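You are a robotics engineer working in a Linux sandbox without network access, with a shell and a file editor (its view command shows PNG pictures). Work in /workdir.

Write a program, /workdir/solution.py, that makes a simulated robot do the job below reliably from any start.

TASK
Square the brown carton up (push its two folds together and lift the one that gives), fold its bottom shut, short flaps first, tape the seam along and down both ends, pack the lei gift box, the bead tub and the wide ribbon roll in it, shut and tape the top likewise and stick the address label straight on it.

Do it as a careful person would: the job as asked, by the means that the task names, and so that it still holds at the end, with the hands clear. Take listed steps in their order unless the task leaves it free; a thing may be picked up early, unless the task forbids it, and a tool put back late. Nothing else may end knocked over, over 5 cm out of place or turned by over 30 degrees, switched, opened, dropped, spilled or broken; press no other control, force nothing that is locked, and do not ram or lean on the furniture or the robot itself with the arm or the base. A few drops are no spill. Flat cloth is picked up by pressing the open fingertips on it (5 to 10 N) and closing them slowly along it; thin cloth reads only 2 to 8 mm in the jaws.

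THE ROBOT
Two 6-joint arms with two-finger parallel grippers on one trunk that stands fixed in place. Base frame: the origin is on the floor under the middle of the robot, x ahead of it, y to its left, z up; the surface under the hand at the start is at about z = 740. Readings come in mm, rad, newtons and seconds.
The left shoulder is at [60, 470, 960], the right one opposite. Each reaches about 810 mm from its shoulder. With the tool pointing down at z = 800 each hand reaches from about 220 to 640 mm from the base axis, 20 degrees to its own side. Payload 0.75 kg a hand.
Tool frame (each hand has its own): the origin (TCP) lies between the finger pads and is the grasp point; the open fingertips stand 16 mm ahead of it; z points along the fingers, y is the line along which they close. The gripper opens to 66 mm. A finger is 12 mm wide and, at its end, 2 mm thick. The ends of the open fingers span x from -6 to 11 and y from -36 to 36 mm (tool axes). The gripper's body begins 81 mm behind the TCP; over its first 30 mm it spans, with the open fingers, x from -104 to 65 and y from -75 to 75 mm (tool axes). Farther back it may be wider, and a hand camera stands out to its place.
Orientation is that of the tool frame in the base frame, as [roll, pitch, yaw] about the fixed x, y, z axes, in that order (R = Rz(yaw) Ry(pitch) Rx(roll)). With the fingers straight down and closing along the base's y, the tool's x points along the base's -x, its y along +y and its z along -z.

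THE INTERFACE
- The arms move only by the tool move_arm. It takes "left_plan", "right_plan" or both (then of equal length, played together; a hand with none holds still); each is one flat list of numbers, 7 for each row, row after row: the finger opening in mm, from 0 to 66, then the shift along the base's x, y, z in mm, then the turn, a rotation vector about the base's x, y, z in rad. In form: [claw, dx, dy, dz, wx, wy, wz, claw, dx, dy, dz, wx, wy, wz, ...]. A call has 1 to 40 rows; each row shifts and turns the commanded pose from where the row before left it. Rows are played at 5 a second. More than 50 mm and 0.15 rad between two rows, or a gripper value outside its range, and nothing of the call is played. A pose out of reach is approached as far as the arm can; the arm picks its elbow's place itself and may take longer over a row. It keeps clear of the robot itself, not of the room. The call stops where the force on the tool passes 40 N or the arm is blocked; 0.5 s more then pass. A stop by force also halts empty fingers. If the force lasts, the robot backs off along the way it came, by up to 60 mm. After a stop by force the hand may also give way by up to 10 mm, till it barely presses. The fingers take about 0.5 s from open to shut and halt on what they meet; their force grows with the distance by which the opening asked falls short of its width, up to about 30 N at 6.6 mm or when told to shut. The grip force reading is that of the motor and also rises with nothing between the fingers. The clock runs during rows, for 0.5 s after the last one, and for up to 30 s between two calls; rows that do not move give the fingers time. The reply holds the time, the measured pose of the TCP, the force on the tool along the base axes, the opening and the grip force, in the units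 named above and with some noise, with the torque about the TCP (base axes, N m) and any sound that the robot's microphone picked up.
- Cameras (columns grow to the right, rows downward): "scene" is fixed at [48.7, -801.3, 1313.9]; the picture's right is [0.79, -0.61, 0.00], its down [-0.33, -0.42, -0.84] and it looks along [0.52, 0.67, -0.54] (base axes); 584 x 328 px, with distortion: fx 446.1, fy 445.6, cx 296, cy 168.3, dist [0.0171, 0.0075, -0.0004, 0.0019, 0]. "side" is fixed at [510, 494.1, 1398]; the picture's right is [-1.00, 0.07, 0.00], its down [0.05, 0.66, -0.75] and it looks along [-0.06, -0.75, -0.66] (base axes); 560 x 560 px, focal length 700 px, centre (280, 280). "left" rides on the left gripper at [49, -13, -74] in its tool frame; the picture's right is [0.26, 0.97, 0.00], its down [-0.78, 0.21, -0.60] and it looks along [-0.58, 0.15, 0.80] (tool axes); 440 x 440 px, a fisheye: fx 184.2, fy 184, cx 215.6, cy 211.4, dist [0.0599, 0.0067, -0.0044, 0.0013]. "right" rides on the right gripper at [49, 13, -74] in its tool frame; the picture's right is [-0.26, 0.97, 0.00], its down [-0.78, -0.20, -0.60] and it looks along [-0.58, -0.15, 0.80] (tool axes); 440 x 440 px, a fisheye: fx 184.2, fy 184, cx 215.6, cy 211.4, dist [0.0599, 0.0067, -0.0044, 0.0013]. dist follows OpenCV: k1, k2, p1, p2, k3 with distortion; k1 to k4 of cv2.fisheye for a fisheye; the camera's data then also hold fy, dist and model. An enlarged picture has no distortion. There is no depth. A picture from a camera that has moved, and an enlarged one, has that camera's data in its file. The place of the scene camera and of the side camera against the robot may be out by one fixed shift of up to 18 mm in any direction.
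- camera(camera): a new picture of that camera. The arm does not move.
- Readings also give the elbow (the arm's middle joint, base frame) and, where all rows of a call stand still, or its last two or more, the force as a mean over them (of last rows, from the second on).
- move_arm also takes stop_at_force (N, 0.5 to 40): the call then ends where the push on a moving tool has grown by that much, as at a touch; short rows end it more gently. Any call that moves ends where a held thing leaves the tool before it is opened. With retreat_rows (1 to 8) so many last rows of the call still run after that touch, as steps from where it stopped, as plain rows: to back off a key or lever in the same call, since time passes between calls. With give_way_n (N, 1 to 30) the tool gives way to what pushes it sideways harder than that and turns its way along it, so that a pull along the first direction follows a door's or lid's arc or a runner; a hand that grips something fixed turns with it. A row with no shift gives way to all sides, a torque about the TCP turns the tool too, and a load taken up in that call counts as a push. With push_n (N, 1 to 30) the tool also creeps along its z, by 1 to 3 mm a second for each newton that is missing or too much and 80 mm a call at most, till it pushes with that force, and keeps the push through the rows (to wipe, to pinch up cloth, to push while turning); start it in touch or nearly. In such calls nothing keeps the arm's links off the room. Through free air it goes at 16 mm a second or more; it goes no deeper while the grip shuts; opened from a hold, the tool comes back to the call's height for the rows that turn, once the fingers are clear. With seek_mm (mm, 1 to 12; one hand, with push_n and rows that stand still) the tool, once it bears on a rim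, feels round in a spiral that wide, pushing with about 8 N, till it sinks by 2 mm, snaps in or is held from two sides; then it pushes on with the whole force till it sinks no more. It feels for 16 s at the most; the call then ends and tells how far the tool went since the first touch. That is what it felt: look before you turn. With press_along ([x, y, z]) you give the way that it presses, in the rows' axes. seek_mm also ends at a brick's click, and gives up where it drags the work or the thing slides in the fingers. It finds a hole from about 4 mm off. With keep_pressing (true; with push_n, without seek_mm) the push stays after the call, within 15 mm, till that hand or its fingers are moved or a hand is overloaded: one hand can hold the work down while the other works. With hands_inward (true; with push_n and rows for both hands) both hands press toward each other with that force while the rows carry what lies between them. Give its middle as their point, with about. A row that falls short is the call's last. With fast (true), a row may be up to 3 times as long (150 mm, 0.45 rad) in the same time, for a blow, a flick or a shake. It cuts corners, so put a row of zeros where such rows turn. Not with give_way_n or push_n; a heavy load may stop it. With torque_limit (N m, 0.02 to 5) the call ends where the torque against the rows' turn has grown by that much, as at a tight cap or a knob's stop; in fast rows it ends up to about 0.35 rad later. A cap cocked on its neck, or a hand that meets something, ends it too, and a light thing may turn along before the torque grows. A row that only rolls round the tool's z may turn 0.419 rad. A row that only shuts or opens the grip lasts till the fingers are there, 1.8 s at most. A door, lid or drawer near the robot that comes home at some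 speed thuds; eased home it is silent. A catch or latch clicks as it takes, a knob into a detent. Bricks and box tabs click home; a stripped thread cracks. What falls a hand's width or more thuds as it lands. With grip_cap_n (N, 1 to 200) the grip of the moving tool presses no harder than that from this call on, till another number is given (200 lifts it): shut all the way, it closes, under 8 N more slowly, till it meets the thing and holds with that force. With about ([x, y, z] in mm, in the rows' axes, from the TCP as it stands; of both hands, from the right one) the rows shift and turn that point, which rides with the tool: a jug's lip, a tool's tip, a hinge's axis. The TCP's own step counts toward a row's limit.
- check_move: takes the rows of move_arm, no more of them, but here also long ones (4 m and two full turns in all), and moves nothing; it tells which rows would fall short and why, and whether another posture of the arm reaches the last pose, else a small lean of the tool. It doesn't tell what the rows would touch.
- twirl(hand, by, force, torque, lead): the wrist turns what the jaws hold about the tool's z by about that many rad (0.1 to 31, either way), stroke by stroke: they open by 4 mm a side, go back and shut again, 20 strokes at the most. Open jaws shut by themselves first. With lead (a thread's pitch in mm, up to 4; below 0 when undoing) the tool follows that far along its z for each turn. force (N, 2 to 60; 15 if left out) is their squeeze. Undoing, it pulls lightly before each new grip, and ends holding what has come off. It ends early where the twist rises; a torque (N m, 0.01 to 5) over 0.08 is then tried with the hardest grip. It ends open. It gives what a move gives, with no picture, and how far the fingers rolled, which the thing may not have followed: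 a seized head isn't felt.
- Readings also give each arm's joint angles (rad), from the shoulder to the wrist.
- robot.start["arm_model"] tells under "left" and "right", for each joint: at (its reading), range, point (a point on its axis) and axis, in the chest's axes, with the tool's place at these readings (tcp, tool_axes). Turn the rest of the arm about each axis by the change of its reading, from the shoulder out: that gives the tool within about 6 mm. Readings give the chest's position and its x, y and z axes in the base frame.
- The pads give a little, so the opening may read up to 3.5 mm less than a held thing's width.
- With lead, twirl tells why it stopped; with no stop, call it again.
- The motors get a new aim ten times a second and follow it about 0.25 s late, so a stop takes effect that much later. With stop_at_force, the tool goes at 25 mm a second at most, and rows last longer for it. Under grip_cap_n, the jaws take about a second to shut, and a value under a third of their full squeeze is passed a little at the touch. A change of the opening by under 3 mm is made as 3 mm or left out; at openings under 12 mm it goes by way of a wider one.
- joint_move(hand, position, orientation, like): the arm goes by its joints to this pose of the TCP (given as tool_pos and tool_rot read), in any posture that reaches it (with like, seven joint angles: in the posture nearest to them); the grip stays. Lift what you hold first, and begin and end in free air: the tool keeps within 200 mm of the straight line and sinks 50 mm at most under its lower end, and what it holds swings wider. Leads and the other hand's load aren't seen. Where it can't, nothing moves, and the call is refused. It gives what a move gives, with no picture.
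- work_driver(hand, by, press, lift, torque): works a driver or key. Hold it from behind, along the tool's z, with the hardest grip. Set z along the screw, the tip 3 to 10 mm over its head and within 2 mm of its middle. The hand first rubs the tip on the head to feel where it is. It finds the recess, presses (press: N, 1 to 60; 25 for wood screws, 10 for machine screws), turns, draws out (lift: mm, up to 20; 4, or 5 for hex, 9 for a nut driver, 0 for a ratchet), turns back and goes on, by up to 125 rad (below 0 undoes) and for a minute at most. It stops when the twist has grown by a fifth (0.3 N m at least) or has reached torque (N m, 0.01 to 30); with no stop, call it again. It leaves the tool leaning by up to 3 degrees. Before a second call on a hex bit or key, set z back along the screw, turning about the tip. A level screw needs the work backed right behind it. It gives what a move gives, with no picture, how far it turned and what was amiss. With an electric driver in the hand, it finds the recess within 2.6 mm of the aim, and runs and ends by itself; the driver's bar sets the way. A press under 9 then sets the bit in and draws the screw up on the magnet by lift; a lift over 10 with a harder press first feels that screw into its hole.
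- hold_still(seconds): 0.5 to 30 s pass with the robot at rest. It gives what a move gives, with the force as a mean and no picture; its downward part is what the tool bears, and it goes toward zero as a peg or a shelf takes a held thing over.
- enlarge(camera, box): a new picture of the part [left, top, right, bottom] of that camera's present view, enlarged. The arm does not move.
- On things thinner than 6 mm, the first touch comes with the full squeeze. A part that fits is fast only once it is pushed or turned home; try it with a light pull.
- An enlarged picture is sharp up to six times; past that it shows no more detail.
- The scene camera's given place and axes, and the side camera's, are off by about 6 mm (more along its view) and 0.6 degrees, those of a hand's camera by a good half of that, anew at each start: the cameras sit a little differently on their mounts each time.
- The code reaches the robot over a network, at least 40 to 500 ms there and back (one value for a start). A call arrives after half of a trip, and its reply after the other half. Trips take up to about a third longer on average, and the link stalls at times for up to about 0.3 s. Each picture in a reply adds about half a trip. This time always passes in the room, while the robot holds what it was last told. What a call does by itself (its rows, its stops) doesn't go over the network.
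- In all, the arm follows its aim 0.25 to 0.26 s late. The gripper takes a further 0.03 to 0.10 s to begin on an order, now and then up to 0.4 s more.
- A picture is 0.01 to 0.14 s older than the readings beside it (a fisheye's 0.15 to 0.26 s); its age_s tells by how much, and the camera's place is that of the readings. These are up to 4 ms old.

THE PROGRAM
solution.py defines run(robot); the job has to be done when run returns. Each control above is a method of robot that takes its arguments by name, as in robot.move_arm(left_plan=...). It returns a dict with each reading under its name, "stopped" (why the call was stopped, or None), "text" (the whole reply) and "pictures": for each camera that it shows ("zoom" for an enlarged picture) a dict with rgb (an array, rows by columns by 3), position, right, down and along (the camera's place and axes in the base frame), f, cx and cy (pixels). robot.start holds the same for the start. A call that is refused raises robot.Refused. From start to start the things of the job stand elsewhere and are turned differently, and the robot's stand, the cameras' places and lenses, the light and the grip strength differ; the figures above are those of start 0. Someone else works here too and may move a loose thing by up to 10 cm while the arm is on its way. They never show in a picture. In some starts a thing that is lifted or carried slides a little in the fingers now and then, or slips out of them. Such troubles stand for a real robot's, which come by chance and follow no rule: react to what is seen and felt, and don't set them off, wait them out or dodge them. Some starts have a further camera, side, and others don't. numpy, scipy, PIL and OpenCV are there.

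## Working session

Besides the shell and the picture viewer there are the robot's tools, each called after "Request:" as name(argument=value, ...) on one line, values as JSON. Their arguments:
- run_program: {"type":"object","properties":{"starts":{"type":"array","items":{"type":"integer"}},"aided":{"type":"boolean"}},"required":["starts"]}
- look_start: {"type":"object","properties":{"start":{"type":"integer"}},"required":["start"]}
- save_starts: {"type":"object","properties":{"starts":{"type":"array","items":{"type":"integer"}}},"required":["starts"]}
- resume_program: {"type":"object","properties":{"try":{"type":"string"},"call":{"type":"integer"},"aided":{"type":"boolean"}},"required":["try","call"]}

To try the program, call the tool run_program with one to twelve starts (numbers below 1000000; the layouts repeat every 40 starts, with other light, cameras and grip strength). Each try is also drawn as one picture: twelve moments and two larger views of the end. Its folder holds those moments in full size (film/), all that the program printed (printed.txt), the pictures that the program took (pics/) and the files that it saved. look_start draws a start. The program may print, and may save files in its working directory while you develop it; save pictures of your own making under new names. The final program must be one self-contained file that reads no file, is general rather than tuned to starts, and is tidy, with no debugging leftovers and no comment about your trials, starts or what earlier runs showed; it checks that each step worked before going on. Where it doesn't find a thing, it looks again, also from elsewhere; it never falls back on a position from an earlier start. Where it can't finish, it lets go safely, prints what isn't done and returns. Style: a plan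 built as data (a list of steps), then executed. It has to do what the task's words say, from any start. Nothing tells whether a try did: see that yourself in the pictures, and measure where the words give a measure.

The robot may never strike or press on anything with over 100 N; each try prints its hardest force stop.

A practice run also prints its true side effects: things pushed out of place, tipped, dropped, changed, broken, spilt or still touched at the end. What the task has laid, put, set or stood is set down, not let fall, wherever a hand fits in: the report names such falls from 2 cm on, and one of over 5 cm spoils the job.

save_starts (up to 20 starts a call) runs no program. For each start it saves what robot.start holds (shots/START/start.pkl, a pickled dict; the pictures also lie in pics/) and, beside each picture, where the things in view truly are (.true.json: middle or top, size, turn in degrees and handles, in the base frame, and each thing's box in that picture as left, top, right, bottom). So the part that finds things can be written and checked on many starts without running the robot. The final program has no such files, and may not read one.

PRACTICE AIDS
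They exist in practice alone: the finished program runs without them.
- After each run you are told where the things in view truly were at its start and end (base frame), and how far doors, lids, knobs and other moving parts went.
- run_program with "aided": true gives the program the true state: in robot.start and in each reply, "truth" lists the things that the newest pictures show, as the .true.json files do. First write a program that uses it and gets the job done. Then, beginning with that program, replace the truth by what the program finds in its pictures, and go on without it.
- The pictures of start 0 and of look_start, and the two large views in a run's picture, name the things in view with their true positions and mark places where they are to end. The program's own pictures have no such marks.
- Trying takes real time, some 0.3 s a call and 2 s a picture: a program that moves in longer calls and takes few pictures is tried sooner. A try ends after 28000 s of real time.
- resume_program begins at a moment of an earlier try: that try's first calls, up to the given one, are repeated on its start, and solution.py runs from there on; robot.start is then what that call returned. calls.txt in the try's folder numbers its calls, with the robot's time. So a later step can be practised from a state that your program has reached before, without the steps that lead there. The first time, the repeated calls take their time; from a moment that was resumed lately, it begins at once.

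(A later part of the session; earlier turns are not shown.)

```bash
cd /workdir && sed -n 520,1000p src/f_job.py
```

```text
        def straddling(i, tilt, roll):
            R, aims = lean(bearing(carton.wall(i).R[:, 1]), tilt, roll), []
            for angle, grip, force in ((23, 66, 0), (55, 66, 0), (80, 66, 3), (105, 66, 5), (128, 56, 5), (OVERBENT, 25, 3)):
                at = carton.flap(i, angle)(0, -CARD / 2, 43)
                aims.append(Aim(placed(points(TIP[0], np.sign(roll) * grip / 2, TIP[2]), at, R), grip, -force * UP,
                                folded(carton, [i], angle + 6)))
            return aims

        stages = [(0, 52, 0, 18), (0, 52, 0, 0)] + [(a, 52, min(4, a / 8), 0) for a in np.linspace(14, 82, 6)]
        options, choose = grid(0, 0, 0, (92, 86, 80, 74), (80, 72, 64), (0, 180)), self.room.choose
        return [{hand: choose(hand, partial(on_flap, carton, i, stages, 56), options, abs(options[3] - 86) / 60, [])
                 for hand, i in SHORT_FLAP.items()},
                {hand: choose(hand, partial(straddling, i), grid((24, 27, 30), (-90, 90)), 0, [])
                 for hand, i in SHORT_FLAP.items()}]

    def fold_short_flaps(self):
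        arms = self.arms
        for step, (speed, rows, rest) in enumerate([(45, 15, 48), (35, 30, 92)]):
            paths = self.ready(self.short_flaps_plan)[step]
            if min(self.carton.upper[1::2]) > rest - 12:
                continue
            self.approach(**each(paths, lambda path: path[0]))
            arms.move(**each(paths, lambda path: path[1:5]), speed=speed)
            note("lag", *[length(arm.pose(TIP) - arm.aim.pose(TIP)) for arm in arms.arm.values()])
            if step == 0 and max(length(arm.pose(TIP) - arm.aim.pose(TIP)) for arm in arms.arm.values()) > 26:
                self.let_go(**each(paths, lambda path: path[0]))
                self.spread_flaps(min(self.carton.upper[2] / KEPT, -22))
                raise Trouble("the short flaps were caught on a long one")
            arms.move(**each(paths, lambda path: path[5:]), speed=speed, wait=rows)
            note("see")
            arms.move(**each(paths, lambda path: [moved(aim, 0) for aim in path[-2::-1]]), speed=60)
            self.room.carton = folded(self.carton, (1, 3), rest)
        self.check_flaps((1, 3), 80)

    def bending_plan(self, hand, angle, carton, beside=()):
        """How a hand pinches its long flap, bends it to an angle, and lets it spring back."""
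        def path(reach, *hold):
            first, *bent, last = (pinching(folded(carton, [i], each), i, *hold, reach)
                                  for each in (*np.linspace(carton.upper[i], angle, 8), KEPT * angle))
            return [backed(first, 65), first] + [replace(aim, grip=10) for aim in bent] + [last, backed(last, 70)]

        i = LONG_FLAP[hand]
        if hand == "right":
            options = grid(36, -10, range(0, 26, 5), (0, 180))
        else:
            options = grid((52, 58), (60, 70, 80), range(25, 86 if carton.upper[3] > 60 else 46, 5), (0, 180))
        return self.room.choose(hand, path, options, options[2] / 100, list(beside))

    def bend(self, **paths):
        arms = self.arms
        self.park(*(hand for hand in HANDS if hand not in paths))
        self.approach(**each(paths, lambda path: path[0]))
        arms.move(**each(paths, lambda path: path[1]), speed=70)
        for hand in paths:
            self.pinch(hand)
        arms.move(**each(paths, lambda path: [replace(aim, grip=0, push=-5 * UP) for aim in path[1:-2]]),
                  speed=40, turn=25, wait=20)
        note("see")
        arms.move(**each(paths, lambda path: [moved(path[-2], 0, 0)] + path[-2:-1] * 4 + path[-1:]), speed=80)

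    def spreading_plan(self, angle, carton):
        right = self.bending_plan("right", -24, carton)
        return dict(right=right, left=self.bending_plan("left", angle, carton, right))

    def spread_flaps(self, angle):
        """Bend the near long flap out a little and the far one by an angle, so that their twists on the carton cancel."""
        self.bend(**self.ready(partial(self.spreading_plan, angle)))
        self.room.carton = folded(folded(self.carton, [0], -12), [2], KEPT * angle)
        self.check_flaps([2], -90, KEPT * angle + 14)

    def fold_far_flap(self):
        """The far long flap is pinched, since a push would slide or tip the carton."""
        self.bend(left=self.ready(partial(self.bending_plan, "left", 72), self.near_flap_plan, self.taping_plan))
        self.room.carton = folded(self.carton, [2], KEPT * 72)
        self.check_flaps([2], 30)

    def near_flap_plan(self, carton):
        """How the left hand shuts the far flap, rolled so that it leaves the right room to shut the near one."""
        room, first = self.room, min(carton.upper[0], 20)
        far = [(40, 50, 0, 18)] + [(a, 50, (a - 40) / 10, 0) for a in range(40, 91, 10)] + [(90, 50, 18, 0)]
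        near = [(first, *stage) for stage in ((40, 0, 20), (5, 0, 1), (10, 0, 6), (64, 0, 6), (64, 1, 0))]
        near += [(a, 64 - a / 6, 3.5, 0) for a in np.linspace(first + 15, 90, 6)]
        lefts = grid(-45, range(0, 76, 15), (45, 60, 75), (30, GRIPPING), (30, 35, GRIPPING), range(0, 360, 20))
        rights = grid((-45, -30), 0, 0, range(20, 80, 10), range(0, 70, 10), 0)
        for _ in range(4):
            left = None
            with room.trying():
                left = room.choose("left", partial(on_flap, carton, 2, far, 0), lefts, (lefts[1] + lefts[4]) / 300, [])
                lefts = lefts[:, lefts[5] != room.chosen[5]]
                return left, room.choose("right", partial(on_flap, left[-1].carton, 0, near, 60), rights, rights[0] / 200, left[-1:])
            if not left:
                break
        raise Trouble("the hands have no room on the long flaps")

    def fold_near_flap(self):
        """The right hand backs the carton while the left presses the far flap shut, and then folds the near one."""
        arms, (left, (over, backing, *right)) = self.arms, self.ready(self.near_flap_plan, self.taping_plan)
        self.approach(left=left[0], right=over)
        arms.move(right=backing, speed=45)
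        arms.move(left=left[1:], right=[replace(backing, push=-aim.push * (1, 1, 0)) for aim in left[1:]], speed=45)
        note("lag", length(arms["left"].pose(TIP) - left[-1].pose(TIP)))
        if length(arms["left"].pose(TIP) - left[-1].pose(TIP)) > 24:
            raise Trouble("the far flap has not shut")
        arms.move(right=right, left=[replace(left[-1], push=left[-1].push - aim.push * (1, 1, 0)) for aim in right],
                  speed=45, wait=20)
        note("see")
        self.let_go(left=moved(left[-1], self.carton.pose.way(-20, 5, 80)),
                    right=moved(right[-1], self.carton.pose.way(0, -15, 75)))
        self.room.carton = folded(self.carton, (0, 2), 52)
        self.check_flaps([0], 30)

    # ------------------------------------------------------------ packing

    def holding(self, item, at, heading, tilt, offset, roll, carton=None):
        """Aims over and round an item that stands at a place, with its length along a heading."""
        grasp = placed(vec(2, 0, 6), points(offset, 0, item.size[2] / 2 - 9), lean(0, tilt, roll))
        aim = Aim(Frame(at, rot_z(heading)) @ grasp, 66, carton=carton)
        return [moved(aim, 60 * UP), aim]

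    def transfer_plan(self, hand, name, item, goal, tilts, offsets, carton=None):
        """The heading, tilt, offset and roll with which a hand can take an item and set it at a goal."""
        def path(heading, *hold):
            return (self.holding(item, item.pose.p, heading, *hold, carton)
                    + self.holding(item, goal.p, goal.yaw, *hold, carton))

        options = grid(item.pose.yaw + np.arange(0, 360, 15 if item.round else 180), tilts, offsets, (0, 180))
        self.room.choose(hand, path, options, abs(options[1]) / 200 + abs(options[2]) / 100, [], (name,), [1])
        return self.room.chosen

    def transfer(self, hand, name, goal, plan, height):
        """Take an item and let it down from a height to a goal."""
        room, arms, arm, (heading, *hold) = self.room, self.arms, self.arms[hand], plan

        def set_down(pose, height):
            place = self.holding(item, pose.p, pose.yaw, *hold)[1]
            room.travel(**{hand: moved(place, height * UP, 0)})
            arms.settle(hand)
            arms.move(**{hand: moved(place, 26 * UP, 0)}, speed=80)
            arms.settle(hand)
            arms.move(**{hand: moved(place, 0, 0)}, speed=30)
            note("see")
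            if arm.has_lost_it() or length(arm.pose.p - place.pose.p) > 12:
                raise Trouble(f"the {name} has not come to its place")
            arm.empty()
            self.put_back = None
            self.eyes.put(name, pose)
            arms.move(**{hand: [place] * 4 + [moved(place, height * UP)]})

        item = room.things[name][0]
        room.travel(**{hand: self.holding(item, item.pose.p, heading, *hold)[0]})
        item = replace(item, pose=self.eyes.confirm(name, hand))
        heading += 0 if item.round else wrap(item.pose.yaw - heading, 180)
        over, grasp = self.holding(item, item.pose.p, heading, *hold)
        arms.move(**{hand: moved(grasp, 30 * UP)}, speed=80)
        arms.settle(hand)
        arms.move(**{hand: grasp}, speed=50)
        if abs(arms.squeeze(hand, 8) - item.size[1]) > 6:
            arms.move(**{hand: [grasp] * 4 + [over]})
            raise Trouble(f"the {name} is not in the fingers")
        in_hand, reach = grasp.pose.inverse() @ item.pose, (item.size[0] - item.size[1]) / 2
        arm.cargo, arm.holds = np.array([(*in_hand(x, 0, 0), 28) for x in (-reach, 0, reach)]), item.size[1]
        self.taken, self.put_back = name, partial(set_down, Frame(item.pose.p, rot_z(heading)), 60)
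        del room.things[name]
        arms.move(**{hand: moved(over, 0, 0)}, speed=80)
        set_down(goal, height)

    def packing_plan(self, name, item, carton):
        return self.transfer_plan("right", name, item, carton.pose @ PACKED[name], range(-24, 17, 4),
                                  0 if item.round else range(0, 21, 4), carton)

    def passing_plan(self, name, carton):
        """Where the right hand cannot take an item: the spot where the left sets it down for it, and how."""
        room, item = self.room, self.room.things[name][0]
        with room.trying():
            self.packing_plan(name, item, carton)
            return None
        x, y, yaw = grid(range(280, 461, 20), range(-120, 101, 20), -60 if item.round else range(-180, -29, 15))
        spots = Frame(points(x, y, TABLE_Z + item.size[2] / 2), rot_z(yaw))
        reach = (item.size[0] - item.size[1]) / 2
        balls = np.stack([np.c_[spots(along, 0, 0), np.full(len(x), 30)] for along in (-reach, 0, reach)])
        free = np.minimum(distances(balls, room.blocks(carton, (name, "table"))), self.eyes.on_table(balls[..., :3]) - 30).min(0)
        far = np.max([length(spots.p - shoulder) for shoulder in SHOULDER.values()], 0)
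        merit = np.minimum(free, 60) - far - abs(yaw + 90) / 3
        for i in [i for i in np.argsort(-merit) if free[i] > 14 and far[i] < 660][:30:2]:
            with room.trying():
                spot = Frame(spots.p[i], spots.R[i])
                self.packing_plan(name, replace(item, pose=spot), carton)
                return spot, self.transfer_plan("left", name, item, spot, range(0, 31, 10), 0, carton)
        raise Trouble(f"there is no free place to pass the {name} on")

    def pack(self, name):
        inside = lambda: np.all(abs(self.carton.pose.inverse()(self.eyes.poses[name].p))[:2] < (END, SIDE))
        if name not in self.room.things:
            with suppress(Trouble):
                self.eyes.seek(name)
            if inside():
                return self.room.things.pop(name, None)
        self.set_upright(name)
        if passing := self.ready(partial(self.passing_plan, name)):
            self.park("right")
            self.transfer("left", name, *passing, 60)
        plan = self.packing_plan(name, self.room.things[name][0], self.carton)
        self.park("left")
        self.transfer("right", name, self.carton.pose @ PACKED[name], plan, 172 - PACKED[name].p[2])
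        del self.room.things[name]

    # ------------------------------------------------------------ taping

    def gun_plan(self, grips, *guns):
        """Aims over the gun's handle, and round it as the gun goes through some poses."""
        def path(along, *way):
            grasps = [Aim(gun @ Frame(GUN_GRIP + points(along, 0, 0), lean(*way)), 60) for gun in guns]
            return [moved(grasps[0], 65 * UP)] + grasps

        return self.room.choose("right", path, grips, abs(grips.T) @ (0.01, 0.2, 0.02, 0.002), None, ("gun",), [1])

    def grip_gun(self, force, grips, *later):
        """Shut the right hand on the gun's handle; gives the aims that have it there and in some later poses."""
        self.room.travel(right=self.gun_plan(grips, self.eyes.poses["gun"], *later)[0])
        grips, gun = grips[:, grips[3] == self.room.chosen[3]], self.eyes.confirm("gun", "right")
        for back in (0, 5, 10):   # too wide a grip has a finger on the gun's side plate
            _, *grasps = self.gun_plan((grips.T - (back, 0, 0, 0)).T, gun, *later)
            self.arms.move(right=[Aim(grip=60)] * (4 if back else 0) + [moved(grasps[0], 40 * UP)], speed=60)
            self.arms.settle("right")
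            self.arms.move(right=grasps[0], speed=60)
            if (width := self.arms.squeeze("right", force)) < HANDLE_WIDTH + 2.7:
                break
        if abs(width - HANDLE_WIDTH) > 8:
            raise Trouble("the gun's handle is not in the fingers")
        note("width", self.arms["right"].width)
        return [moved(grasp, 0, 0) for grasp in grasps]

    def release_gun(self, gun):
        here = Aim(self.arms["right"].aim.pose, 60)
        self.eyes.put("gun", gun)
        self.arms.move(right=[here] * 4 + [moved(here, 70 * UP)])

    def room_for_gun(self, gun, blocks=None):
        blocks = blocks or self.room.blocks(without=("gun", "table"))
        return distances(np.c_[gun(GUN_BALLS[:, :3]), GUN_BALLS[:, 3]], blocks).min()

    def gun_way(self, start, goal):
        """As much of the gun's way over the table to a goal as the room and the wrist allow in one go."""
        for shift, turn in sorted(grid((0, 0.5, 1), (0, 0.3, 0.6, 1)).T, key=sum)[:0:-1]:
            way = [Frame(start.toward(goal, done * shift).p, start.toward(goal, done * turn).R) for done in np.linspace(0.2, 1, 5)]
            if min(map(self.room_for_gun, way)) > min(self.room_for_gun(start), self.room_for_gun(goal), 5) - 8:
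                with self.room.trying():
                    self.gun_plan(SLIDING_GRIPS, start, *way)
                    return way
        raise Trouble("the gun has no room")

    def shift_gun(self, goal, within=12):
        for _ in range(6):
            start = self.set_upright("gun")
            if length(start.p - goal.p) < within and abs(wrap(start.yaw - goal.yaw)) < 10:
                return
            self.park("left")
            way = self.gun_way(start, goal)
            self.arms.move(right=[moved(aim, 3 * UP) for aim in self.grip_gun(200, SLIDING_GRIPS, *way)], speed=60, turn=25)
            self.arms.settle("right", within=3)
            self.release_gun(way[-1])
            self.eyes.confirm("gun", "right")
        raise Trouble("the gun does not slide")

    def clear_gun(self):
        """Slide the gun to the right as far as there is room, so that a hand fits beside the carton."""
        x, home, z = self.gun_home.p
        places = [Frame((max(x, 420), y, z)) for y in range(-680, int(home) - 25, 20)]
        self.gun_place = next((place for place in places if self.room_for_gun(place) > 30), self.gun_home)
        self.shift_gun(self.gun_place)

    def restore_gun(self):
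        """Slide the gun back to where it was found, or as near to that as the carton lets it."""
        places = [self.gun_home.shifted((0, -aside, 0)) for aside in range(0, 36, 5)]
        self.shift_gun(next((place for place in places if self.room_for_gun(place, self.carton.blocks()) > 5), places[-1]))

    def take_gun(self):
        """Lift the gun with a light grip, so that it swivels nose down till its handle rests on the hand."""
        grasp, = self.grip_gun(12, TAPING_GRIPS)
        self.taken, self.put_back = "gun", partial(self.lay_gun_down, self.eyes.poses["gun"], grasp)
        del self.room.things["gun"]
        self.hold_gun(GUN_HELD)
        self.arms.move(right=moved(grasp, 190 * UP), speed=70, wait=2)
        self.arms.squeeze("right")
        self.gun_hanging = self.eyes.gun_in_hand(GUN_HELD)
        self.hold_gun(self.gun_hanging)

    def hold_gun(self, in_hand):
        right, self.gun_in_hand = self.arms["right"], in_hand
        right.contact, right.load, right.load_at = in_hand(ROLLER), GUN_WEIGHT, in_hand(GUN_ROLL)
        right.cargo, right.holds = np.column_stack([in_hand(GUN_BALLS[:, :3]), GUN_BALLS[:, 3]]), HANDLE_WIDTH

    def lay_gun_down(self, gun, grasp):
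        """Let the gun down nose first, so that it swivels back to level in the fingers."""
        self.room.travel(right=moved(grasp, 190 * UP))
        self.arms.move(right=moved(grasp, 30 * UP), speed=70)
        self.arms["right"].empty()
        self.put_back = None
        self.arms.move(right=grasp, speed=30)
        self.release_gun(gun)

    def stroke(self, carton, legs, before=TAPE_ON):
        """The aims that have the roller over the seam, with the handle slanting the way that it goes,
        though less than asked where the arm would be stretched or come near the robot's stand.
        The hand keeps its attitude if the gun swivels aside. Once the roller grips the card,
        the hand also returns to its own line, which swivels the gun back."""
        hanging, roller, box = self.gun_hanging, self.gun_in_hand(ROLLER), carton.pose
        upright = np.array([[0, -1, 0], [0, 0, 1], [-1, 0, 0]]) @ rot_y(np.degrees(np.arctan2(hanging.R[2, 0], hanging.R[0, 0])))
        swivel = upright[1] * (upright[1] @ (roller - hanging(ROLLER)))
        aims, less, self.slant_lost = [], np.arange(0, 25, 2), 0
        for (x, z, slant, push), (*_, earlier) in zip(legs, [before] + legs):
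            at, rolling = (x, 0, z) + self.felt + self.lead, length(vec(push, earlier)).min() > 4
            poses, i = box @ placed(roller - rolling * swivel, at, rot_y(np.sign(slant) * less - slant) @ upright), 0
            if abs(slant) > 45:
                q, spare = posture("right", poses)
                ease = np.minimum(spare - 28, 200 * (JOINT_RANGE[1, 1] + self.arms["right"].offset[1] - q[:, 1]) - 12)
                i = np.minimum(ease, distances(arm_balls("right", q, HANDLE_WIDTH), PLATFORM[:1]).min(1)).clip(max=0).argmax()
            self.slant_lost = max(self.slant_lost, less[i] * (1 if slant > 0 else 2.5))
            aims.append(Aim(Frame(poses.p[i], poses.R[i]), 0, box.way(push[0], 0, push[1])))
        return aims

    def taping_plan(self, carton):
        """Make sure that the gun can run over a carton, and give the left hand's holds."""
        self.gun_hanging, self.felt, self.lead = GUN_HELD, TRACK, np.zeros(3)
        self.rolled = TAPE_ON
        self.hold_gun(GUN_HELD)
        try:
            aims = self.stroke(carton, [TAPE_ON] + [legs[-1] for legs in TAPE_START + TAPE_TOP + TAPE_END] + [TAPE_OFF])
            self.room.allow(12 - self.slant_lost * 1.2, "gun")
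            self.room.choose("right", lambda _: aims, grid(0), 0, [], ("carton", "gun"), [1])
            return [self.press_top(carton, *part) for part in TAPE_RUN]
        finally:
            self.arms["right"].empty()

    def roll(self, strokes, hold):
        """Follow strokes of the roller. What it misses along a push tells where the carton is; what it misses
        where it is free to go is made up for by aiming beyond. A stroke that has left the seam is made again."""
        def lifted(x, z, slant, push):
            return (*(x, z) - 6 * unit(push), slant, FREE)

        right, box = self.arms["right"], self.carton.pose.inverse()
        for stroke in strokes:
            x, z, _, push = end = stroke[-1]
            pressed = np.abs((push[0], 0, push[1])) > 4
            again = [lifted(*end), lifted(*self.rolled[:3], push), self.rolled, end] if pressed.any() else [end]
            for legs in [stroke] + [again] * 3:
                aims = self.stroke(self.carton, legs, self.rolled)
                self.arms.move(right=aims, left=[countering(hold, aim) for aim in aims], speed=55, turn=28, wait=1)
                self.hold_gun(self.eyes.gun_in_hand(self.gun_in_hand))
                miss = (x, 0, z) + self.felt - box(right.pose(right.contact))
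                note("roll", vec(x, z), miss, self.lead, self.felt)
                if length(right.contact - self.gun_hanging(ROLLER)) > (50 if x > -END else 85):
                    raise Trouble("the gun has slid in the fingers")
                if length(miss * pressed) > 16 or length(right.aim.pose.p - right.pose.p) > 40:
                    raise Trouble("the roller is not on the carton")
                lag = box.way(right.aim.pose(right.contact) - right.pose(right.contact))
                self.lead = np.clip(self.lead + 0.7 * (lag - self.lead) * ~pressed, -14, 14)
                self.felt = self.felt - miss * pressed * (1, 0, 0.5)
                if abs(miss[1]) < 7 and (pressed.any() or length(miss) < 7):
                    break
            self.rolled = end

    def press_top(self, carton, grip, places, strokes):
        """Left-hand aims over and on the carton's top, as near its middle as the gun's strokes allow."""
        box, beside = carton.pose, self.stroke(carton, sum(strokes, []))

        def path(x, y, heading, tilt, roll):
            aim = Aim(touching(box(x, y, TOP), lean(box.yaw + heading, tilt, roll), -UP), grip, -18 * UP,
                      replace(carton, upper=SHUT))
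            return [moved(aim, 65 * UP if grip else 38 * UP)] + [countering(aim, stroke) for stroke in beside]

        options = grid(range(-85, -24, 10), places, range(-20, 21, 10) if grip else range(-75, 1, 15),
                       range(20, GRIPPING + 1, 10), range(0, 360, 180 if grip else 20))
        x, y, heading = options[:3]
        cost = abs(heading) * grip / 6600 + (y - x) / 100
        return self.room.choose("left", path, options, cost, [beside[0]] + beside)[:2]

    def tape(self):
        """Run tape up one end, along the seam and down the other, while the left hand holds the carton."""
        self.shift_gun(self.gun_place, 30)
        if self.carton.upper == SHUT and self.eyes.sees_tape():
            return
        holds = self.ready(self.taping_plan)
        self.take_gun()
        self.room.travel(right=self.stroke(self.carton, [TAPE_ON])[0])
        for (grip, _, strokes), (over, on) in zip(TAPE_RUN, holds):
            self.approach(left=over)
            self.arms.move(left=[replace(on, push=on.push * grip / 200), on], speed=50)
            self.room.carton = on.carton
            self.roll(strokes, on)
            note("see")
            self.let_go(left=over)
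        self.park("left")
        self.arms.move(right=self.stroke(self.carton, [TAPE_OFF]), speed=55, turn=28)
        self.put_back()
        if not self.eyes.sees_tape():
            raise Trouble("the tape has a gap")

    # ------------------------------------------------------------ labelling

    def label_plan(self, carton):
        """How the left hand draws the label off by the end that stands out, and takes it aside to uncover the feeder;
        and how it swings it down about its other end."""
        def pinch(frame, grip, way):
            return Aim(frame @ placed(TIP, vec(LABEL[0] / 2 - LABEL_FREE, 0, 0), lean(*way)), grip, carton=carton)

        def taking(*way):
            stages = (-48, 40, 66), (-43, 8, 26), (4 * min(self.room.failures, 2), 0, 26), (-15, 2, 0), (-110, 50, 0)
            *aims, off = (pinch(self.eyes.poses["label"] @ Frame((x, 0, z)), grip, way) for x, z, grip in stages)
            return aims + [off, moved(off, off.pose.way(-55, 0, 0) + 60 * UP)]

        def laying(tilt):
            droop = np.radians(84 - 0.7 * tilt)
            stages = [(LABEL_FREE * (1 - np.cos(part * droop)), LABEL_FREE * np.sin(part * droop) + gap, 0)
                      for part, gap in ((1, 40), (1, 10), (0.85, 0), (0.45, 0), (0, 7))]
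            stages += [(0, 7, 10), (-12, 8, 10), (-40, 14, 10), (-70, 60, 10)]
            return [pinch(carton.pose @ LABELLED @ Frame(points(x, 0, z)), grip, (turn, tilt, roll)) for x, z, grip in stages]

        ways, tilts = grid(range(-35, 36, 5), range(55, 71, 3), (90, -90)), grid(range(43, 68, 3))
        take = self.room.choose("left", taking, ways, (abs(ways[0]) + abs(ways[1] - 64)) / 12, [], ("label",))
        turn, _, roll = self.room.chosen
        return take, self.room.choose("left", laying, tilts, abs(tilts[0] - 64) / 12, [])

    def take_label(self):
        arms, left = self.arms, self.arms["left"]
        if left.holds:
            return
        self.room.travel(right=PARKED["right"], left=self.ready(self.label_plan)[0][0])
        self.eyes.confirm("label", "left")
        (over, before, pinch, *away), self.label_way = self.label_plan(self.carton)
        self.room.travel(left=over)
        for aim, speed in ((before, 80), (pinch, 40)):
            arms.move(left=aim, speed=speed)
            arms.settle("left")
        light = self.eyes.feeder_light()
        arms.squeeze("left")
        arms.move(left=away, speed=40)
        note("light", 100 * light, 100 * self.eyes.feeder_light())
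        if self.eyes.feeder_light() > 0.8 * light:
            raise Trouble("the label is still on its backing")
        hanging = left.aim.pose(TIP) + self.eyes.poses["label"].way((35, 65), 0, (-15, -50))
        left.cargo, left.holds = np.c_[left.aim.pose.inverse()(hanging), (35, 35)], 0.1

    def lay_label(self):
        """Lay the label on free end first; the right hand holds it down while the left lets go."""
        arms, way = self.arms, self.label_way
        if not arms["left"].holds:
            return
        self.room.travel(right=PARKED["right"], left=way[0])
        arms.move(left=way[1])
        arms.settle("left")
        arms.move(left=way[2:5], speed=30, wait=1)
        note("see")
        over, *pressing, off = self.dabbing_plan(0)
        self.room.travel(right=over)
        arms.move(right=pressing[:-1], speed=50)
        arms["left"].empty()
        arms.move(left=way[5:6] * 5 + way[6:], speed=30)
        arms.move(right=[pressing[-1], off], speed=50)

    def dabbing_plan(self, *places):
        def path(tilt, roll):
            aims = [Aim(self.carton.pose @ LABELLED @ touching(vec(x, 0, 0), lean(180, tilt, roll), -UP), 44, -6 * UP)
                    for x in places]
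            dabs = [[moved(aim, 15 * UP), moved(aim, 0), aim, aim, aim, moved(aim, 15 * UP)] for aim in aims]
            return [moved(aims[0], 40 * UP), *sum(dabs, []), moved(aims[-1], 40 * UP)]

        return self.room.choose("right", path, grid((10, 20, 30), (0, 180)))

    def press_label(self):
        over, *dabs = self.dabbing_plan(45, 20, -22, -46)
        self.room.travel(right=over)
        self.arms.move(right=dabs, speed=50)
        self.park("left")
        if not self.eyes.sees_label(self.carton.pose @ LABELLED):
            raise Trouble("the label does not lie straight")
```

```bash
cd /workdir && cat src/g_plan.py src/a_geom.py; cat build.py
```

```text
from f_job import *

# ---------------------------------------------------------------- the plan

TRIES = 8
PLAN = [
    ("find the things", Job.survey),
    ("make room beside the carton", Job.clear_gun),
    ("square the carton up", Job.square),
    ("stand it bottom up", Job.stand_on_end),
    ("fold the bottom's short flaps", Job.fold_short_flaps),
    ("fold the bottom's far long flap", Job.fold_far_flap),
    ("fold the bottom's near long flap", Job.fold_near_flap),
    ("tape the bottom", Job.tape),
    ("turn the carton over", Job.turn_over),
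    ("bend the long flaps out of the way", Job.spread_flaps, -88),
    ("pack the lei gift box", Job.pack, "gift box"),
    ("pack the ribbon roll", Job.pack, "ribbon roll"),
    ("pack the bead tub", Job.pack, "bead tub"),
    ("fold the top's short flaps", Job.fold_short_flaps),
    ("fold the top's far long flap", Job.fold_far_flap),
    ("fold the top's near long flap", Job.fold_near_flap),
    ("tape the top", Job.tape),
    ("take the label off its backing", Job.take_label),
    ("lay it on the carton", Job.lay_label),
    ("press it on", Job.press_label),
    ("put the tape gun back", Job.restore_gun),
    ("take the hands away", Job.park, *HANDS),
]


def attempt(job, name, action, *arguments):
    """Try a step till its checks pass; after a failure the hands let go and it begins with a new look."""
    failures = (Trouble, job.arms.robot.Refused)
    for job.room.failures in range(TRIES):
        try:
            if job.room.failures:
                job.recover()
            action(job, *arguments)
            return True
        except failures as trouble:
            note("trouble", trouble)
            print(f"{name}: {trouble}")
    for finish in (job.recover, partial(job.park, *HANDS)):
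        with suppress(*failures):
            finish()
    return False


def run(robot):
    job = Job(robot)
    for number, step in enumerate(PLAN):
        if not attempt(job, *step):
            print("Not done: " + "; ".join(name for name, *_ in PLAN[number:]))
            return
import numpy as np
from scipy.spatial.transform import Rotation

# ---------------------------------------------------------------- geometry

UP = np.array([0.0, 0.0, 1.0])


def vec(*values):
    return np.array(values, float)


def length(v):
    return np.linalg.norm(v, axis=-1)


def unit(v):
    return np.asarray(v, float) / length(v)[..., None]


def points(x, y, z):
    return np.stack(np.broadcast_arrays(x, y, z), -1).astype(float)


def rot(rotvec):
    return Rotation.from_rotvec(rotvec).as_matrix()


def rotvec(matrix):
    return Rotation.from_matrix(matrix).as_rotvec()


def axis_turn(degrees, i, j):
    angle = np.radians(degrees)
    R = np.zeros(np.shape(angle) + (3, 3)) + np.eye(3)
    R[..., i, i] = R[..., j, j] = np.cos(angle)
    R[..., j, i], R[..., i, j] = np.sin(angle), -np.sin(angle)
    return R


def rot_x(degrees):
    return axis_turn(degrees, 1, 2)


def rot_y(degrees):
    return axis_turn(degrees, 2, 0)


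def rot_z(degrees):
    return axis_turn(degrees, 0, 1)


def lean(heading, tilt, roll=0):
    """Tool axes for fingers that lean from straight down toward a heading (degrees)."""
    return rot_z(heading) @ rot_y(180 - tilt) @ rot_z(roll)


def aimed(along, closing):
    """Tool axes for fingers that point along one direction and close about along another."""
    z = unit(along)
    x = unit(np.cross(closing, z))
    return np.stack(np.broadcast_arrays(x, np.cross(z, x), z), -1)


def bearing(v):
    return np.degrees(np.arctan2(v[..., 1], v[..., 0]))


def wrap(degrees, period=360):
    return (degrees + period / 2) % period - period / 2


def grid(*ranges):
    """All combinations of the values, as one row for each range."""
    return np.array(np.meshgrid(*ranges, indexing="ij"), float).reshape(len(ranges), -1)


class Frame:
    """A rigid pose, or an array of them; calling it maps its own coordinates into the outer frame."""

    def __init__(self, p=(0, 0, 0), R=np.eye(3)):
        self.p, self.R = np.array(p, float), np.array(R, float)

    def __call__(self, *point):
        return self.p + self.way(*point)

    def way(self, *direction):
        direction = np.asarray(direction[0], float) if len(direction) == 1 else points(*direction)
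        return direction @ self.R.T if self.R.ndim == 2 else (self.R @ direction[..., None])[..., 0]

    def __matmul__(self, other):
        return Frame(self(other.p), self.R @ other.R)

    def inverse(self):
        back = Frame(R=np.swapaxes(self.R, -1, -2))
        return Frame(-back.way(self.p), back.R)

    def shifted(self, shift):
        return Frame(self.p + shift, self.R)

    def toward(self, other, part):
        turn = rot(part * rotvec(other.R @ self.R.T))
        return Frame(self.p + part * (other.p - self.p), turn @ self.R)

    @property
    def yaw(self):
        return bearing(self.R[..., 0])


def placed(own_point, at, R):
    """The pose with these axes that has its own point at a place."""
    return Frame(at - Frame(R=R).way(own_point), R)
"""src/*.py -> one file"""
import re,sys,glob
HEAD='''"""Erects, tapes, packs, closes and labels a carton with two arms.

The hand cameras calibrate the arms and find the things. PLAN, at the end, lists the steps;
each of them looks first, checks its result, and is begun anew if it has not worked.
Lengths are in mm, forces in N, and angles in degrees unless they are a joint's.
"""
import re
from contextlib import contextmanager, suppress
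from dataclasses import dataclass, field, replace
from functools import cache, partial

import cv2
import numpy as np
from scipy.spatial.distance import cdist
from scipy.spatial.transform import Rotation
'''
parts=[]
for f in sorted(glob.glob('/workdir/src/?_*.py')):
    L=[l for l in open(f).read().split('\n') if not re.match(r'(from|import) ',l) and 'note(' not in l]
    parts.append('\n'.join(L).strip('\n'))
s=re.sub(r'\n{4,}','\n\n\n',HEAD+'\n'+'\n\n\n'.join(parts)+'\n')
compile(s,'s','exec'); open(sys.argv[1] if len(sys.argv)>1 else '/workdir/solution.py','w').write(s); print(s.count('\n'),'lines')
```

```bash
cd /workdir && cat src/e_eyes.py
```

```text
from d_sight import *
from functools import partial

# ---------------------------------------------------------------- finding things

LABEL = (114, 76)
# Hue (degrees) and depth of the colours, against the table's.
TINTS = {"brown": (-45, 0.145), "red": (-3, 0.24), "pink": (29, 0.12), "purple": (65, 0.16), "blue": (120, 0.08)}
FACES = np.array([[0, 1, 3, 2], [4, 5, 7, 6], [0, 1, 5, 4], [2, 3, 7, 6], [0, 2, 6, 4], [1, 3, 7, 5]])
CELL = 4
TABLE_MAP = points(np.arange(140, 820, CELL)[:, None], np.arange(-900, 500, CELL), TABLE_Z)


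def solid(size, middle=(0, 0, 0), round=False, R=np.eye(3)):
    return Block(Frame(middle, R), size, round)


def stands(pose):
    return abs(pose.R[2, 2]) > 0.5


def posed(pose, blocks):
    return [replace(block, pose=pose @ block.pose) for block in blocks]


@dataclass
class Shape:
    """A thing's colour, its middle's height over the table, the turns to try, and how well it has to fit."""
    colour: str
    height: float
    yaws: tuple
    good: float
    parts: list          # what has the colour
    blanks: list = ()    # what lies on or beside that without it
    bulk: list = ()      # what else the arms have to keep clear of
    fallen: list = ()    # how it may lie after a fall: its height, and its turns about its length and its width

    def at(self, pose):
        return posed(pose, self.parts), posed(pose, self.blanks)


SHAPES = {
    "carton": Shape("brown", 6, range(-180, 0, 10), 0.86, [solid((372, 251, 8))]),
    "gift box": Shape("purple", 23, range(-180, 0, 10), 0.55, [solid((125, 52, 38))], fallen=[(27, 90, 0)]),
    "bead tub": Shape("blue", 27, [0], 0.45, [solid((48, 48, 46), round=True)], [solid((39, 39, 1), 23 * UP, True)],
                      fallen=[(25, 90, 0), (24, 180, 0)]),
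    "ribbon roll": Shape("pink", 24, [0], 0.4, [solid((52, 52, 40), round=True)],
                         [solid((52, 52, 1), 20 * UP, True), solid((52, 52, 1), -20 * UP, True, rot_x(180))],
                         fallen=[(27, 90, 0)]),
    "label": Shape("dark", 75, range(0, 360, 10), 0.55, [solid((118, 120, 75), (26, 0, -37))], [solid((*LABEL, 1))],
                   [solid((*LABEL, 1))]),
    "gun": Shape("red", 29, range(0, 360, 10), 0.7,
                 [solid((128, 19, 30), (-88.5, -17, 0)), solid((73, 73, 1), (35.5, 8.5, 26), True)], [],
                 [solid((108, 108, 56), GUN_ROLL, True), solid((64, 44, 56), ROLLER - (20, -10, 0))],
                 [(44, 90, -7), (50, -90, -20), (27, 180, -3)]),
    "fallen gun": Shape("red or brown", 0, range(0, 360, 10), 0.6,
                        [solid((134, 20, 31), (-86, -17, 0)), solid((108, 108, 50), GUN_ROLL, True),
                         solid((114, 3, 48), (84, -52, -1), R=rot_z(-9)), solid((24, 24, 46), ROLLER, True)],
                        [solid((100, 62, 1), (22, -4, -28), R=rot_z(-9) @ rot_x(180)),
                         solid((90, 34, 1), (100, -32, -28), R=rot_z(-25) @ rot_x(180))]),
    "table": Shape("table", 0, np.arange(-8, 8.5, 0.5), 0, [solid((16, 900, 0), (8, 0, 0))],
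                   [solid((16, 900, 0), (-8, 0, 0))], [solid((800, 2000, 40), (400, 0, -20))]),
    "leaflet": Shape("paper", 0, range(-24, 25, 2), 0, [solid((24, 420, 0), (12, 0, 0))],
                     [solid((24, 420, 0), (-12, 0, 0))], [solid((100, 440, 300), (111, 0, 109), R=rot_y(27))])}


def outlines(block):
    """A block's faces as rows of points, close enough together to follow the lens."""
    if block.round:
        rims = [block.pose((rot_z(np.arange(0, 360, 18))[..., 0] + z * UP) * block.size / 2) for z in (-1, 1)]
        return rims + list(np.stack(rims + [np.roll(rim, 1, 0) for rim in rims[::-1]], 1))
    corners = block.corners()[FACES]
    return np.linspace(corners, np.roll(corners, -1, 1), 6, endpoint=False, axis=2).reshape(6, -1, 3)


def silhouettes(views, parts, blanks=()):
    """The pixels that some blocks cover in each view; a thin sheet shows only from its front."""
    faces = [(b, face, paint) for paint, blocks in ((1, parts), (0, blanks)) for b in blocks for face in outlines(b)]
    corners, ends = np.concatenate([face for _, face, _ in faces]), np.cumsum([len(face) for _, face, _ in faces])
    for view in views:
        mask, pixels = np.zeros(view.rgb.shape[:2], np.uint8), np.int32(view.pixels(corners) * 16)
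        for (block, face, paint), end in zip(faces, ends):
            if block.size[2] > 1 or (view.pose.p - block.pose.p) @ block.pose.R[:, 2] > 0:
                cv2.fillPoly(mask, [pixels[end - len(face):end]], paint, shift=4)
        yield mask


def climb(score, steps):
    """The values near zero with the best score, found by ever shorter steps."""
    best = np.zeros(len(steps))
    top, random = score(best), np.random.default_rng(0)
    for scale in (8, 4, 4, 2, 2, 1, 1, 0.5):
        ways = np.vstack([np.eye(len(steps)), unit(random.normal(size=(5, len(steps))))]) * steps * scale
        for step in np.stack([ways, -ways], 1).reshape(-1, len(steps)):
            while step.any() and (tried := score(best + step)) > top:
                best, top = best + step, tried
    return best


class Eyes:
    """Finds the things by laying their shapes over the hand cameras' pictures, and enters them in the room."""

    seen_from = None, None   # where the hands were when the carton was last seen
    seen_flaps = Carton.upper

    def __init__(self, arms, room):
        self.arms, self.room = arms, room
        self.white, self.clear, self.poses = {}, {}, {}

    # ------------------------------------------------------------ pictures

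    def snap(self, *hands):
        self.arms.rest(0.5)
        return [View(self.arms.robot.camera(camera=hand)["pictures"][hand], self.arms[hand]) for hand in hands]

    def look_at(self, at, distance, hands=HANDS, attempt=0, facing=None):
        """Pictures of a place from above, facing away from the shoulder if not told how; each attempt tries another side."""
        def path(heading, tilt, roll, far):
            return [Aim(placed(points(49 - 0.2 * far, 0, far - 74), at, lean(heading, tilt, roll)), 66)]

        aims, sides = {}, range(-45, 46, 15) if facing is None else (-30, 0, 30)
        swing, tilt, roll, far = grid(sides, range(0 if facing is None else 20, 51, 10), range(-150, 181, 30), (0.9, 1, 1.15))
        cost = abs(swing - (0, 30, -30)[attempt % 3]) / 100 + abs(tilt - 30) / 60 + abs(roll) / 150 + abs(far - 1)
        for hand in hands:
            heading = bearing(at - SHOULDER[hand]) if facing is None else facing
            aims[hand] = self.room.choose(hand, path, np.array([heading + swing, tilt, roll, far * distance]), cost,
                                          list(aims.values()), tips=20)[0]
        self.room.travel(**aims)
        return self.snap(*hands)

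    def look_round(self, seed):
        """Pictures from many postures, all high above the table's near half."""
        room, views, random = self.room, [], np.random.default_rng(seed)
        room.things["unseen"] = [solid((820, 2000, 80), (600, 0, 780)), solid((400, 2000, 280), (790, 0, 870))]
        for flip in [1] * 7 + [-1] * 6 + [1] * 7:
            aims = {}
            with suppress(Trouble):
                for hand, side in zip(HANDS, (1, -1)):
                    options = random.uniform((280, 30, 870, -180, 0, -180), (520, 420, 1060, 180, 70, 180), (200, 6)).T
                    aims[hand] = room.choose(
                        hand, lambda x, y, z, *way: [Aim(Frame(points(x, side * y - 110, z), lean(*way)), 66)],
                        options, np.arange(200) / 1e4, list(aims.values()) or None, flips=[flip])[0]
                room.travel(**aims)
                views += self.snap(*HANDS)
        del room.things["unseen"]
        return views

    # ------------------------------------------------------------ colours and shapes

    def balance(self, views):
        """Learn how each camera shows the table, and what its hand hides."""
        table = points(*grid(range(320, 600, 15), range(-600, 300, 15)), TABLE_Z)[None]
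        for hand in HANDS:
            seen = np.concatenate([view.sample(view.rgb, table)[0] for view in views if view.hand == hand])
            low, high = seen.min(1), seen.max(1)
            self.white[hand] = np.median(seen[(low > 100) & (high < 250) & (low > 0.75 * high)], 0)
            self.clear[hand] = past_the_hand(views, hand)

    def tint(self, view):
        """Each pixel's colour as a complex number, which is zero for the table's, and its brightness.
        Where sunlight on card has burnt out the red, that is made up from the green and the blue."""
        red, green, blue = rgb = np.moveaxis(np.float32(view.rgb / self.white[view.hand]), -1, 0)
        np.maximum(red, 2 * green - blue, out=red, where=(view.rgb[..., 0] > 244) & (blue < 0.9 * green))
        return ((red - green) + 1j * (blue - green)) / (rgb.sum(0) + 0.05), rgb.max(0)

    def likeness(self, view, colour):
        """For each pixel: up to 1 where it shows a colour, down to -1 where not, 0 where that is unknown."""
        tint, light = self.tint(view)
        rosy, pale = np.clip(20 * (tint.real + tint.imag), -1, 1), (abs(tint) < 0.08) & (light > 0.5)
        if colour == "dark":
            like = ((0.72 - light) * 4 - 15 * np.maximum(abs(tint) - 0.06, 0)) * self.clear[view.hand]
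        elif colour == "table":
            like = (light - 1 - 0.75 * rosy) * pale
        elif colour == "paper":
            like = np.where(view.rgb.min(-1) > 245, 0.4, rosy * pale)
        elif colour == "white":
            like = -self.likeness(view, "brown") * self.clear[view.hand]
        elif colour == "red or brown":
            like = np.maximum(self.likeness(view, "red"), self.likeness(view, "brown"))
        elif colour == "any":
            like = (abs(tint) / 0.05 - 1) * (light > 0.5)
        else:
            hue, depth = TINTS[colour]
            tint = tint * np.exp(-1j * np.radians(hue)) / depth
            like = 2 * (tint.real - 2.5 * np.maximum(abs(tint.imag) - 0.12 * abs(tint), 0)) - 1
            like *= (light > 0.15) & ((light > 0.5) | (like > 0))
        return np.float32(np.clip(like, -1, 1))

    def mapped(self, views, colour, height):
        """How much each place on the table shows a colour."""
        seen = np.array([view.sample(self.likeness(view, colour), TABLE_MAP + height * UP) for view in views])
        return seen.clip(-(colour not in TINTS)).sum(0) / ((seen != 0).sum(0) + len(views) / 10)

    def search(self, views, shape, near=0, within=np.inf, tipped=np.eye(3)):
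        """The pose in which a shape best covers its colour on a map of the table."""
        found = []
        seen = self.mapped(views, shape.colour, shape.height)
        reach = max(length(block.corners()).max() for block in shape.parts) // CELL * CELL
        cells = points(*np.meshgrid(*[np.arange(-reach, reach + 1, CELL)] * 2, indexing="ij"), 0)
        for yaw in shape.yaws:
            stencil = np.zeros(cells.shape[:2])
            for weight, blocks in zip((1, -1), shape.at(Frame(R=rot_z(yaw) @ tipped))):
                for block in blocks:
                    outside = block.distance(cells + (weight > 0) * block.pose.p * UP)
                    stencil += (weight - stencil) * np.clip(1 - outside / CELL, 0, 1)
            match = cv2.filter2D(seen, -1, stencil / abs(stencil).sum(), borderType=cv2.BORDER_CONSTANT)
            match -= length(TABLE_MAP - near) > within
            found.append((match.max(), TABLE_MAP.reshape(-1, 3)[match.argmax()], yaw))
        _, at, yaw = max(found, key=lambda entry: entry[0])
        return Frame(at + shape.height * UP, rot_z(yaw) @ tipped)

    def fit(self, views, colour, model, steps, doubt=np.inf):
        """The values with which model(*values) best covers a colour, and how well it does so (0 to 1)."""
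        likes = [self.likeness(view, colour) for view in views]

        def score(values):
            masks = silhouettes(views, *model(*values))
            cover = sum(cv2.mean(like, mask)[0] * cv2.countNonZero(mask) for like, mask in zip(likes, masks))
            return cover - 20 * np.sum((values / doubt) ** 2)

        values, right, wrong = climb(score, steps), 0, 30
        for like, mask in zip(likes, silhouettes(views, *model(*values))):
            beside = cv2.dilate(mask, np.ones((15, 15))) > mask
            right += np.sum(like[mask > 0] > 0)
            wrong += np.sum(like[mask > 0] < 0) + np.sum(like[beside] > 0)
        note("fit", views, model(*values), right / (right + wrong))
        return values, right / (right + wrong)

    # ------------------------------------------------------------ the things

    def put(self, name, pose):
        self.poses[name] = pose
        self.room.things[name] = posed(pose, [*SHAPES[name].parts, *SHAPES[name].bulk])

    def on_table(self, at):
        """How far places lie inside the table's edge."""
        return self.poses["table"].inverse()(at)[..., 0]

    def match(self, views, name, guess):
        """How well a thing fits near a guess, whether that is good enough, and its pose."""
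        shape, hidden_by, fallen = SHAPES[name], [], guess.R[2, 2] < 0.5
        if fallen and name == "gun":
            shape, hidden_by = SHAPES["fallen gun"], self.room.carton.blocks()

        def pose(x, y, yaw, rocked):
            return Frame(guess.p + (x, y, 0), rot_z(yaw) @ guess.R) @ placed(GUN_ROLL, GUN_ROLL, rot_z(rocked))

        model = lambda *values: (posed(pose(*values), shape.parts), posed(pose(*values), shape.blanks) + hidden_by)
        steps = 1, 1, (fallen or len(shape.yaws) > 1) / 2, (name == "gun" and not stands(guess)) / 2
        values, quality = self.fit(views, shape.colour, model, steps)
        note("locate", name, pose(*values), quality)
        if fallen and self.on_table(pose(*values).p) < 0:
            quality = 0
        return quality - 0.05 * fallen, quality > shape.good, pose(*values)

    def locate(self, views, name, *guesses):
        """Enter a thing where it fits best near some guesses; tells whether it is seen there."""
        _, seen, pose = max((self.match(views, name, guess) for guess in guesses), key=lambda match: match[0])
        if seen:
            self.put(name, pose)
        return seen

    def guesses(self, views, name, near):
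        """Where a thing would be near a place if it stood upright, and if it had fallen."""
        shape = SHAPES[name]
        yield self.search(views, shape, near, 30)
        for height, roll, pitch in shape.fallen:
            for yaws in np.split(np.arange(0, 360, 10), 3):
                yield self.search(views, replace(shape, height=height, yaws=yaws), near, 220, rot_y(pitch) @ rot_x(roll))

    def survey(self):
        views = []
        for attempt in range(3):
            views += self.look_round(attempt)
            calibrate(self.arms, views)
            for arm in self.arms.arm.values():
                arm.rebase()
            if self.find_all(views):
                return
        raise Trouble("not all the things are to be seen")

    def find_all(self, views):
        for view in views:
            view.place(self.arms[view.hand])
        self.balance(views)
        for name in ("carton", "gun", "label", "gift box", "bead tub", "ribbon roll"):
            guess = self.search(views, SHAPES[name])
            apart = lambda view: length(view.pose.p - guess.p) + 2 * length(view.pixels(guess.p) - view.centre * (1, 0.6))
            if not self.locate(sorted(views, key=apart)[:6], name, guess):
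                return False
        flat, gift, things = self.poses["carton"], self.poses["gift box"], self.room.things
        self.room.carton = Carton(flat, 2).set_down(flat @ Frame(R=rot_x(90)))
        self.put("table", self.search(views, SHAPES["table"], flat.p - (180, 0, 0), 130))
        self.put("leaflet", self.search(views, SHAPES["leaflet"], flat.p + (250, 0, 0), 170))
        toward_tub = np.sign(gift.inverse()(self.poses["bead tub"].p)[1])
        things["tray"] = posed(gift, [solid((196, 166, 12), (0, 40 * toward_tub, -17))])
        known = np.min([block.distance(TABLE_MAP) for block in self.room.blocks(without=("table",))], 0) < 70
        others = (self.mapped(views, "any", 10) > 0.5) & ~known & (self.on_table(TABLE_MAP) > 20)
        things["others"] = [solid((rows * CELL, columns * CELL, 100), TABLE_MAP[top + rows // 2, left + columns // 2])
                            for left, top, columns, rows, area in cv2.connectedComponentsWithStats(np.uint8(others))[2][1:]
                            if area > 60]
        return True

    def confirm(self, name, hand):
        """A thing's pose, seen from close by. If it is not about as it was, it is sought and the step begun anew."""
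        old, aim = self.poses[name], self.arms[hand].aim
        if not self.locate(self.snap(hand), name, old) or length(self.poses[name].p - old.p) > 30:
            new = self.seek(name)
            turned = len(SHAPES[name].yaws) > 1 and abs(wrap(new.yaw - old.yaw, 180)) > 20
            if length(new.p - old.p) > 30 or turned or new.R[2] @ old.R[2] < 0.7:
                raise Trouble(f"the {name} was not where it had been")
            self.room.travel(**{hand: aim, OTHER[hand]: PARKED[OTHER[hand]]})
        return self.poses[name]

    def seek(self, name):
        """Look for a thing from several sides, ever farther round its last place; the hand on its side of the carton begins."""
        last = self.poses[name].p
        for hand in HANDS if last[1] > self.room.carton.pose.p[1] + 40 else HANDS[::-1]:
            at, views = last, []
            self.room.travel(**{OTHER[hand]: PARKED[OTHER[hand]]})
            for attempt in range(6):
                with suppress(Trouble):
                    views += self.look_at(at, 300 + 10 * attempt, [hand], attempt)
                    at = self.search(views, SHAPES[name], last, 200 + 70 * attempt).p
                if len(views) > 2 and self.locate(views[-3:], name, *self.guesses(views[-3:], name, at)):
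                    return self.poses[name]
        raise Trouble(f"the {name} is not to be seen")

    def see_carton(self, views, old, rigid=False, hidden_by=()):
        """The carton as some pictures show it, and how well it fits them."""
        lying = not stands(old.pose)

        def carton(x, y, yaw, angle, *flaps):
            new = replace(old, pose=Frame(old.pose.p + (x, y, 0), rot_z(yaw) @ old.pose.R),
                          upper=tuple(np.add(old.upper, flaps)))
            return new.opened(max(old.angle + angle, 2)) if lying else replace(new, angle=old.angle + angle)

        limp, loose = SHUT not in (old.upper, old.lower), old.upper != SHUT and not lying
        values, quality = self.fit(views, "brown", lambda *v: [carton(*v).blocks() + list(hidden_by)],
                                   [2, 2, 1, limp and not rigid] + [2 * (loose and not rigid)] * 4, [60] * 4 + [20] * 4)
        note("carton", carton(*values), quality)
        seen = carton(*values)
        return replace(seen, upper=SHUT) if min(seen.upper) > 76 else seen, quality

    def place_carton(self, views):
        """Enter the carton as it is seen. It is also tried with its flaps as they were at the last look,
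        and, where it is not as it was left, turned on the brownest place."""
        old, best = self.room.carton, partial(max, key=lambda fit: fit[1])
        fits = [self.see_carton(views, old)]
        if self.seen_flaps != SHUT and np.abs(np.subtract(old.upper, self.seen_flaps)).max() > 20:
            carton, quality = self.see_carton(views, replace(fits[0][0], upper=self.seen_flaps))
            fits.append((carton, quality - 0.01))
        if max(quality for _, quality in fits) < 0.93:
            brown = cv2.blur(self.mapped(views, "brown", old.pose.p[2] - TABLE_Z), (50, 50))
            at = (*TABLE_MAP.reshape(-1, 3)[brown.argmax(), :2], old.pose.p[2])
            turned = [replace(old, pose=Frame(at, rot_z(turn) @ old.pose.R)) for turn in (-55, 0, 55)]
            fits.append(self.see_carton(views, best(self.see_carton(views, guess, True) for guess in turned)[0]))
        carton, quality = best(fits)
        if quality > SHAPES["carton"].good:
            self.room.carton, self.seen_flaps = carton, carton.upper
            self.seen_from = [self.arms[hand].aim for hand in HANDS]
        return quality > SHAPES["carton"].good

    def find_carton(self):
        """Look at the carton, unless the hands have not moved since the last look."""
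        views = []
        for attempt in range(3):
            if all(aim is self.arms[hand].aim for aim, hand in zip(self.seen_from, HANDS)):
                return
            views += self.look_at(self.room.carton.pose.p, 340, attempt=attempt)
            if self.place_carton(views[-4:]):
                return
        raise Trouble("the carton does not look as it should")

    def sees_tape(self):
        """Whether the seam, and both ends below it, are everywhere redder than the card on either side."""
        box = self.room.carton.pose
        views = self.look_at(box(-50, 0, 0), 320, ["left"]) + self.look_at(box(200, 0, 0), 220, ["right"], 0, box.yaw + 150)
        if self.place_carton(views) and self.room.carton.upper != SHUT:
            return False
        box, down, across = self.room.carton.pose, vec(12, 26, 40)[:, None], vec(-15, -9, 9, 15, -46, -38, 38, 46)
        faces = [(box(0, across, TOP)[None] + box.way(np.linspace(-102, 102, 14), 0, 0)[:, None], views),
                 (box(-END, across, TOP - down), views[:1]), (box(END, across, TOP - down), views[1:])]
        redder = []
        for places, some in faces:
            red = np.array([view.sample(cv2.blur(self.tint(view)[0].real, (3, 3)), places) for view in some])
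            redder += list(np.max(red[..., :4].mean(-1) - np.median(red[..., 4:], -1), 0))
        note("tape", 1000 * np.array(redder))
        return min(redder) > 0.015

    def sees_label(self, goal):
        """Whether the label lies about straight at a place."""
        label = lambda x, y, yaw: [posed(goal @ Frame((x, y, 0), rot_z(yaw)), [solid((*LABEL, 1))])]
        values, quality = self.fit(self.look_at(goal.p, 240, ["right"]), "white", label, (1, 1, 0.5))
        note("label", values, quality)
        return quality > 0.5 and abs(values[2]) < 10

    def feeder_light(self):
        """How bright the place is where the label lies on its feeder."""
        view, = self.snap("left")
        places = self.poses["label"](*grid(range(0, 50, 8), range(-24, 25, 8)), 0)
        return np.median(view.sample(self.tint(view)[1], places[None]))

    def gun_in_hand(self, old):
        """How the gun sits in the fingers now."""
        view, = self.snap("right")
        tool = view.pose @ (view.mount @ self.arms["right"].camera_error).inverse()
        pose = lambda *v: old @ placed(GUN_GRIP, GUN_GRIP + v[:3], rot(np.radians(v[3:])))
        values, quality = self.fit([view], "red", lambda *v: SHAPES["gun"].at(tool @ pose(*v)), np.full(6, 0.4), 3)
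        note("gun", pose(*values), quality)
        if quality < SHAPES["gun"].good:
            raise Trouble("the gun is not in the hand")
        return pose(*values)
```

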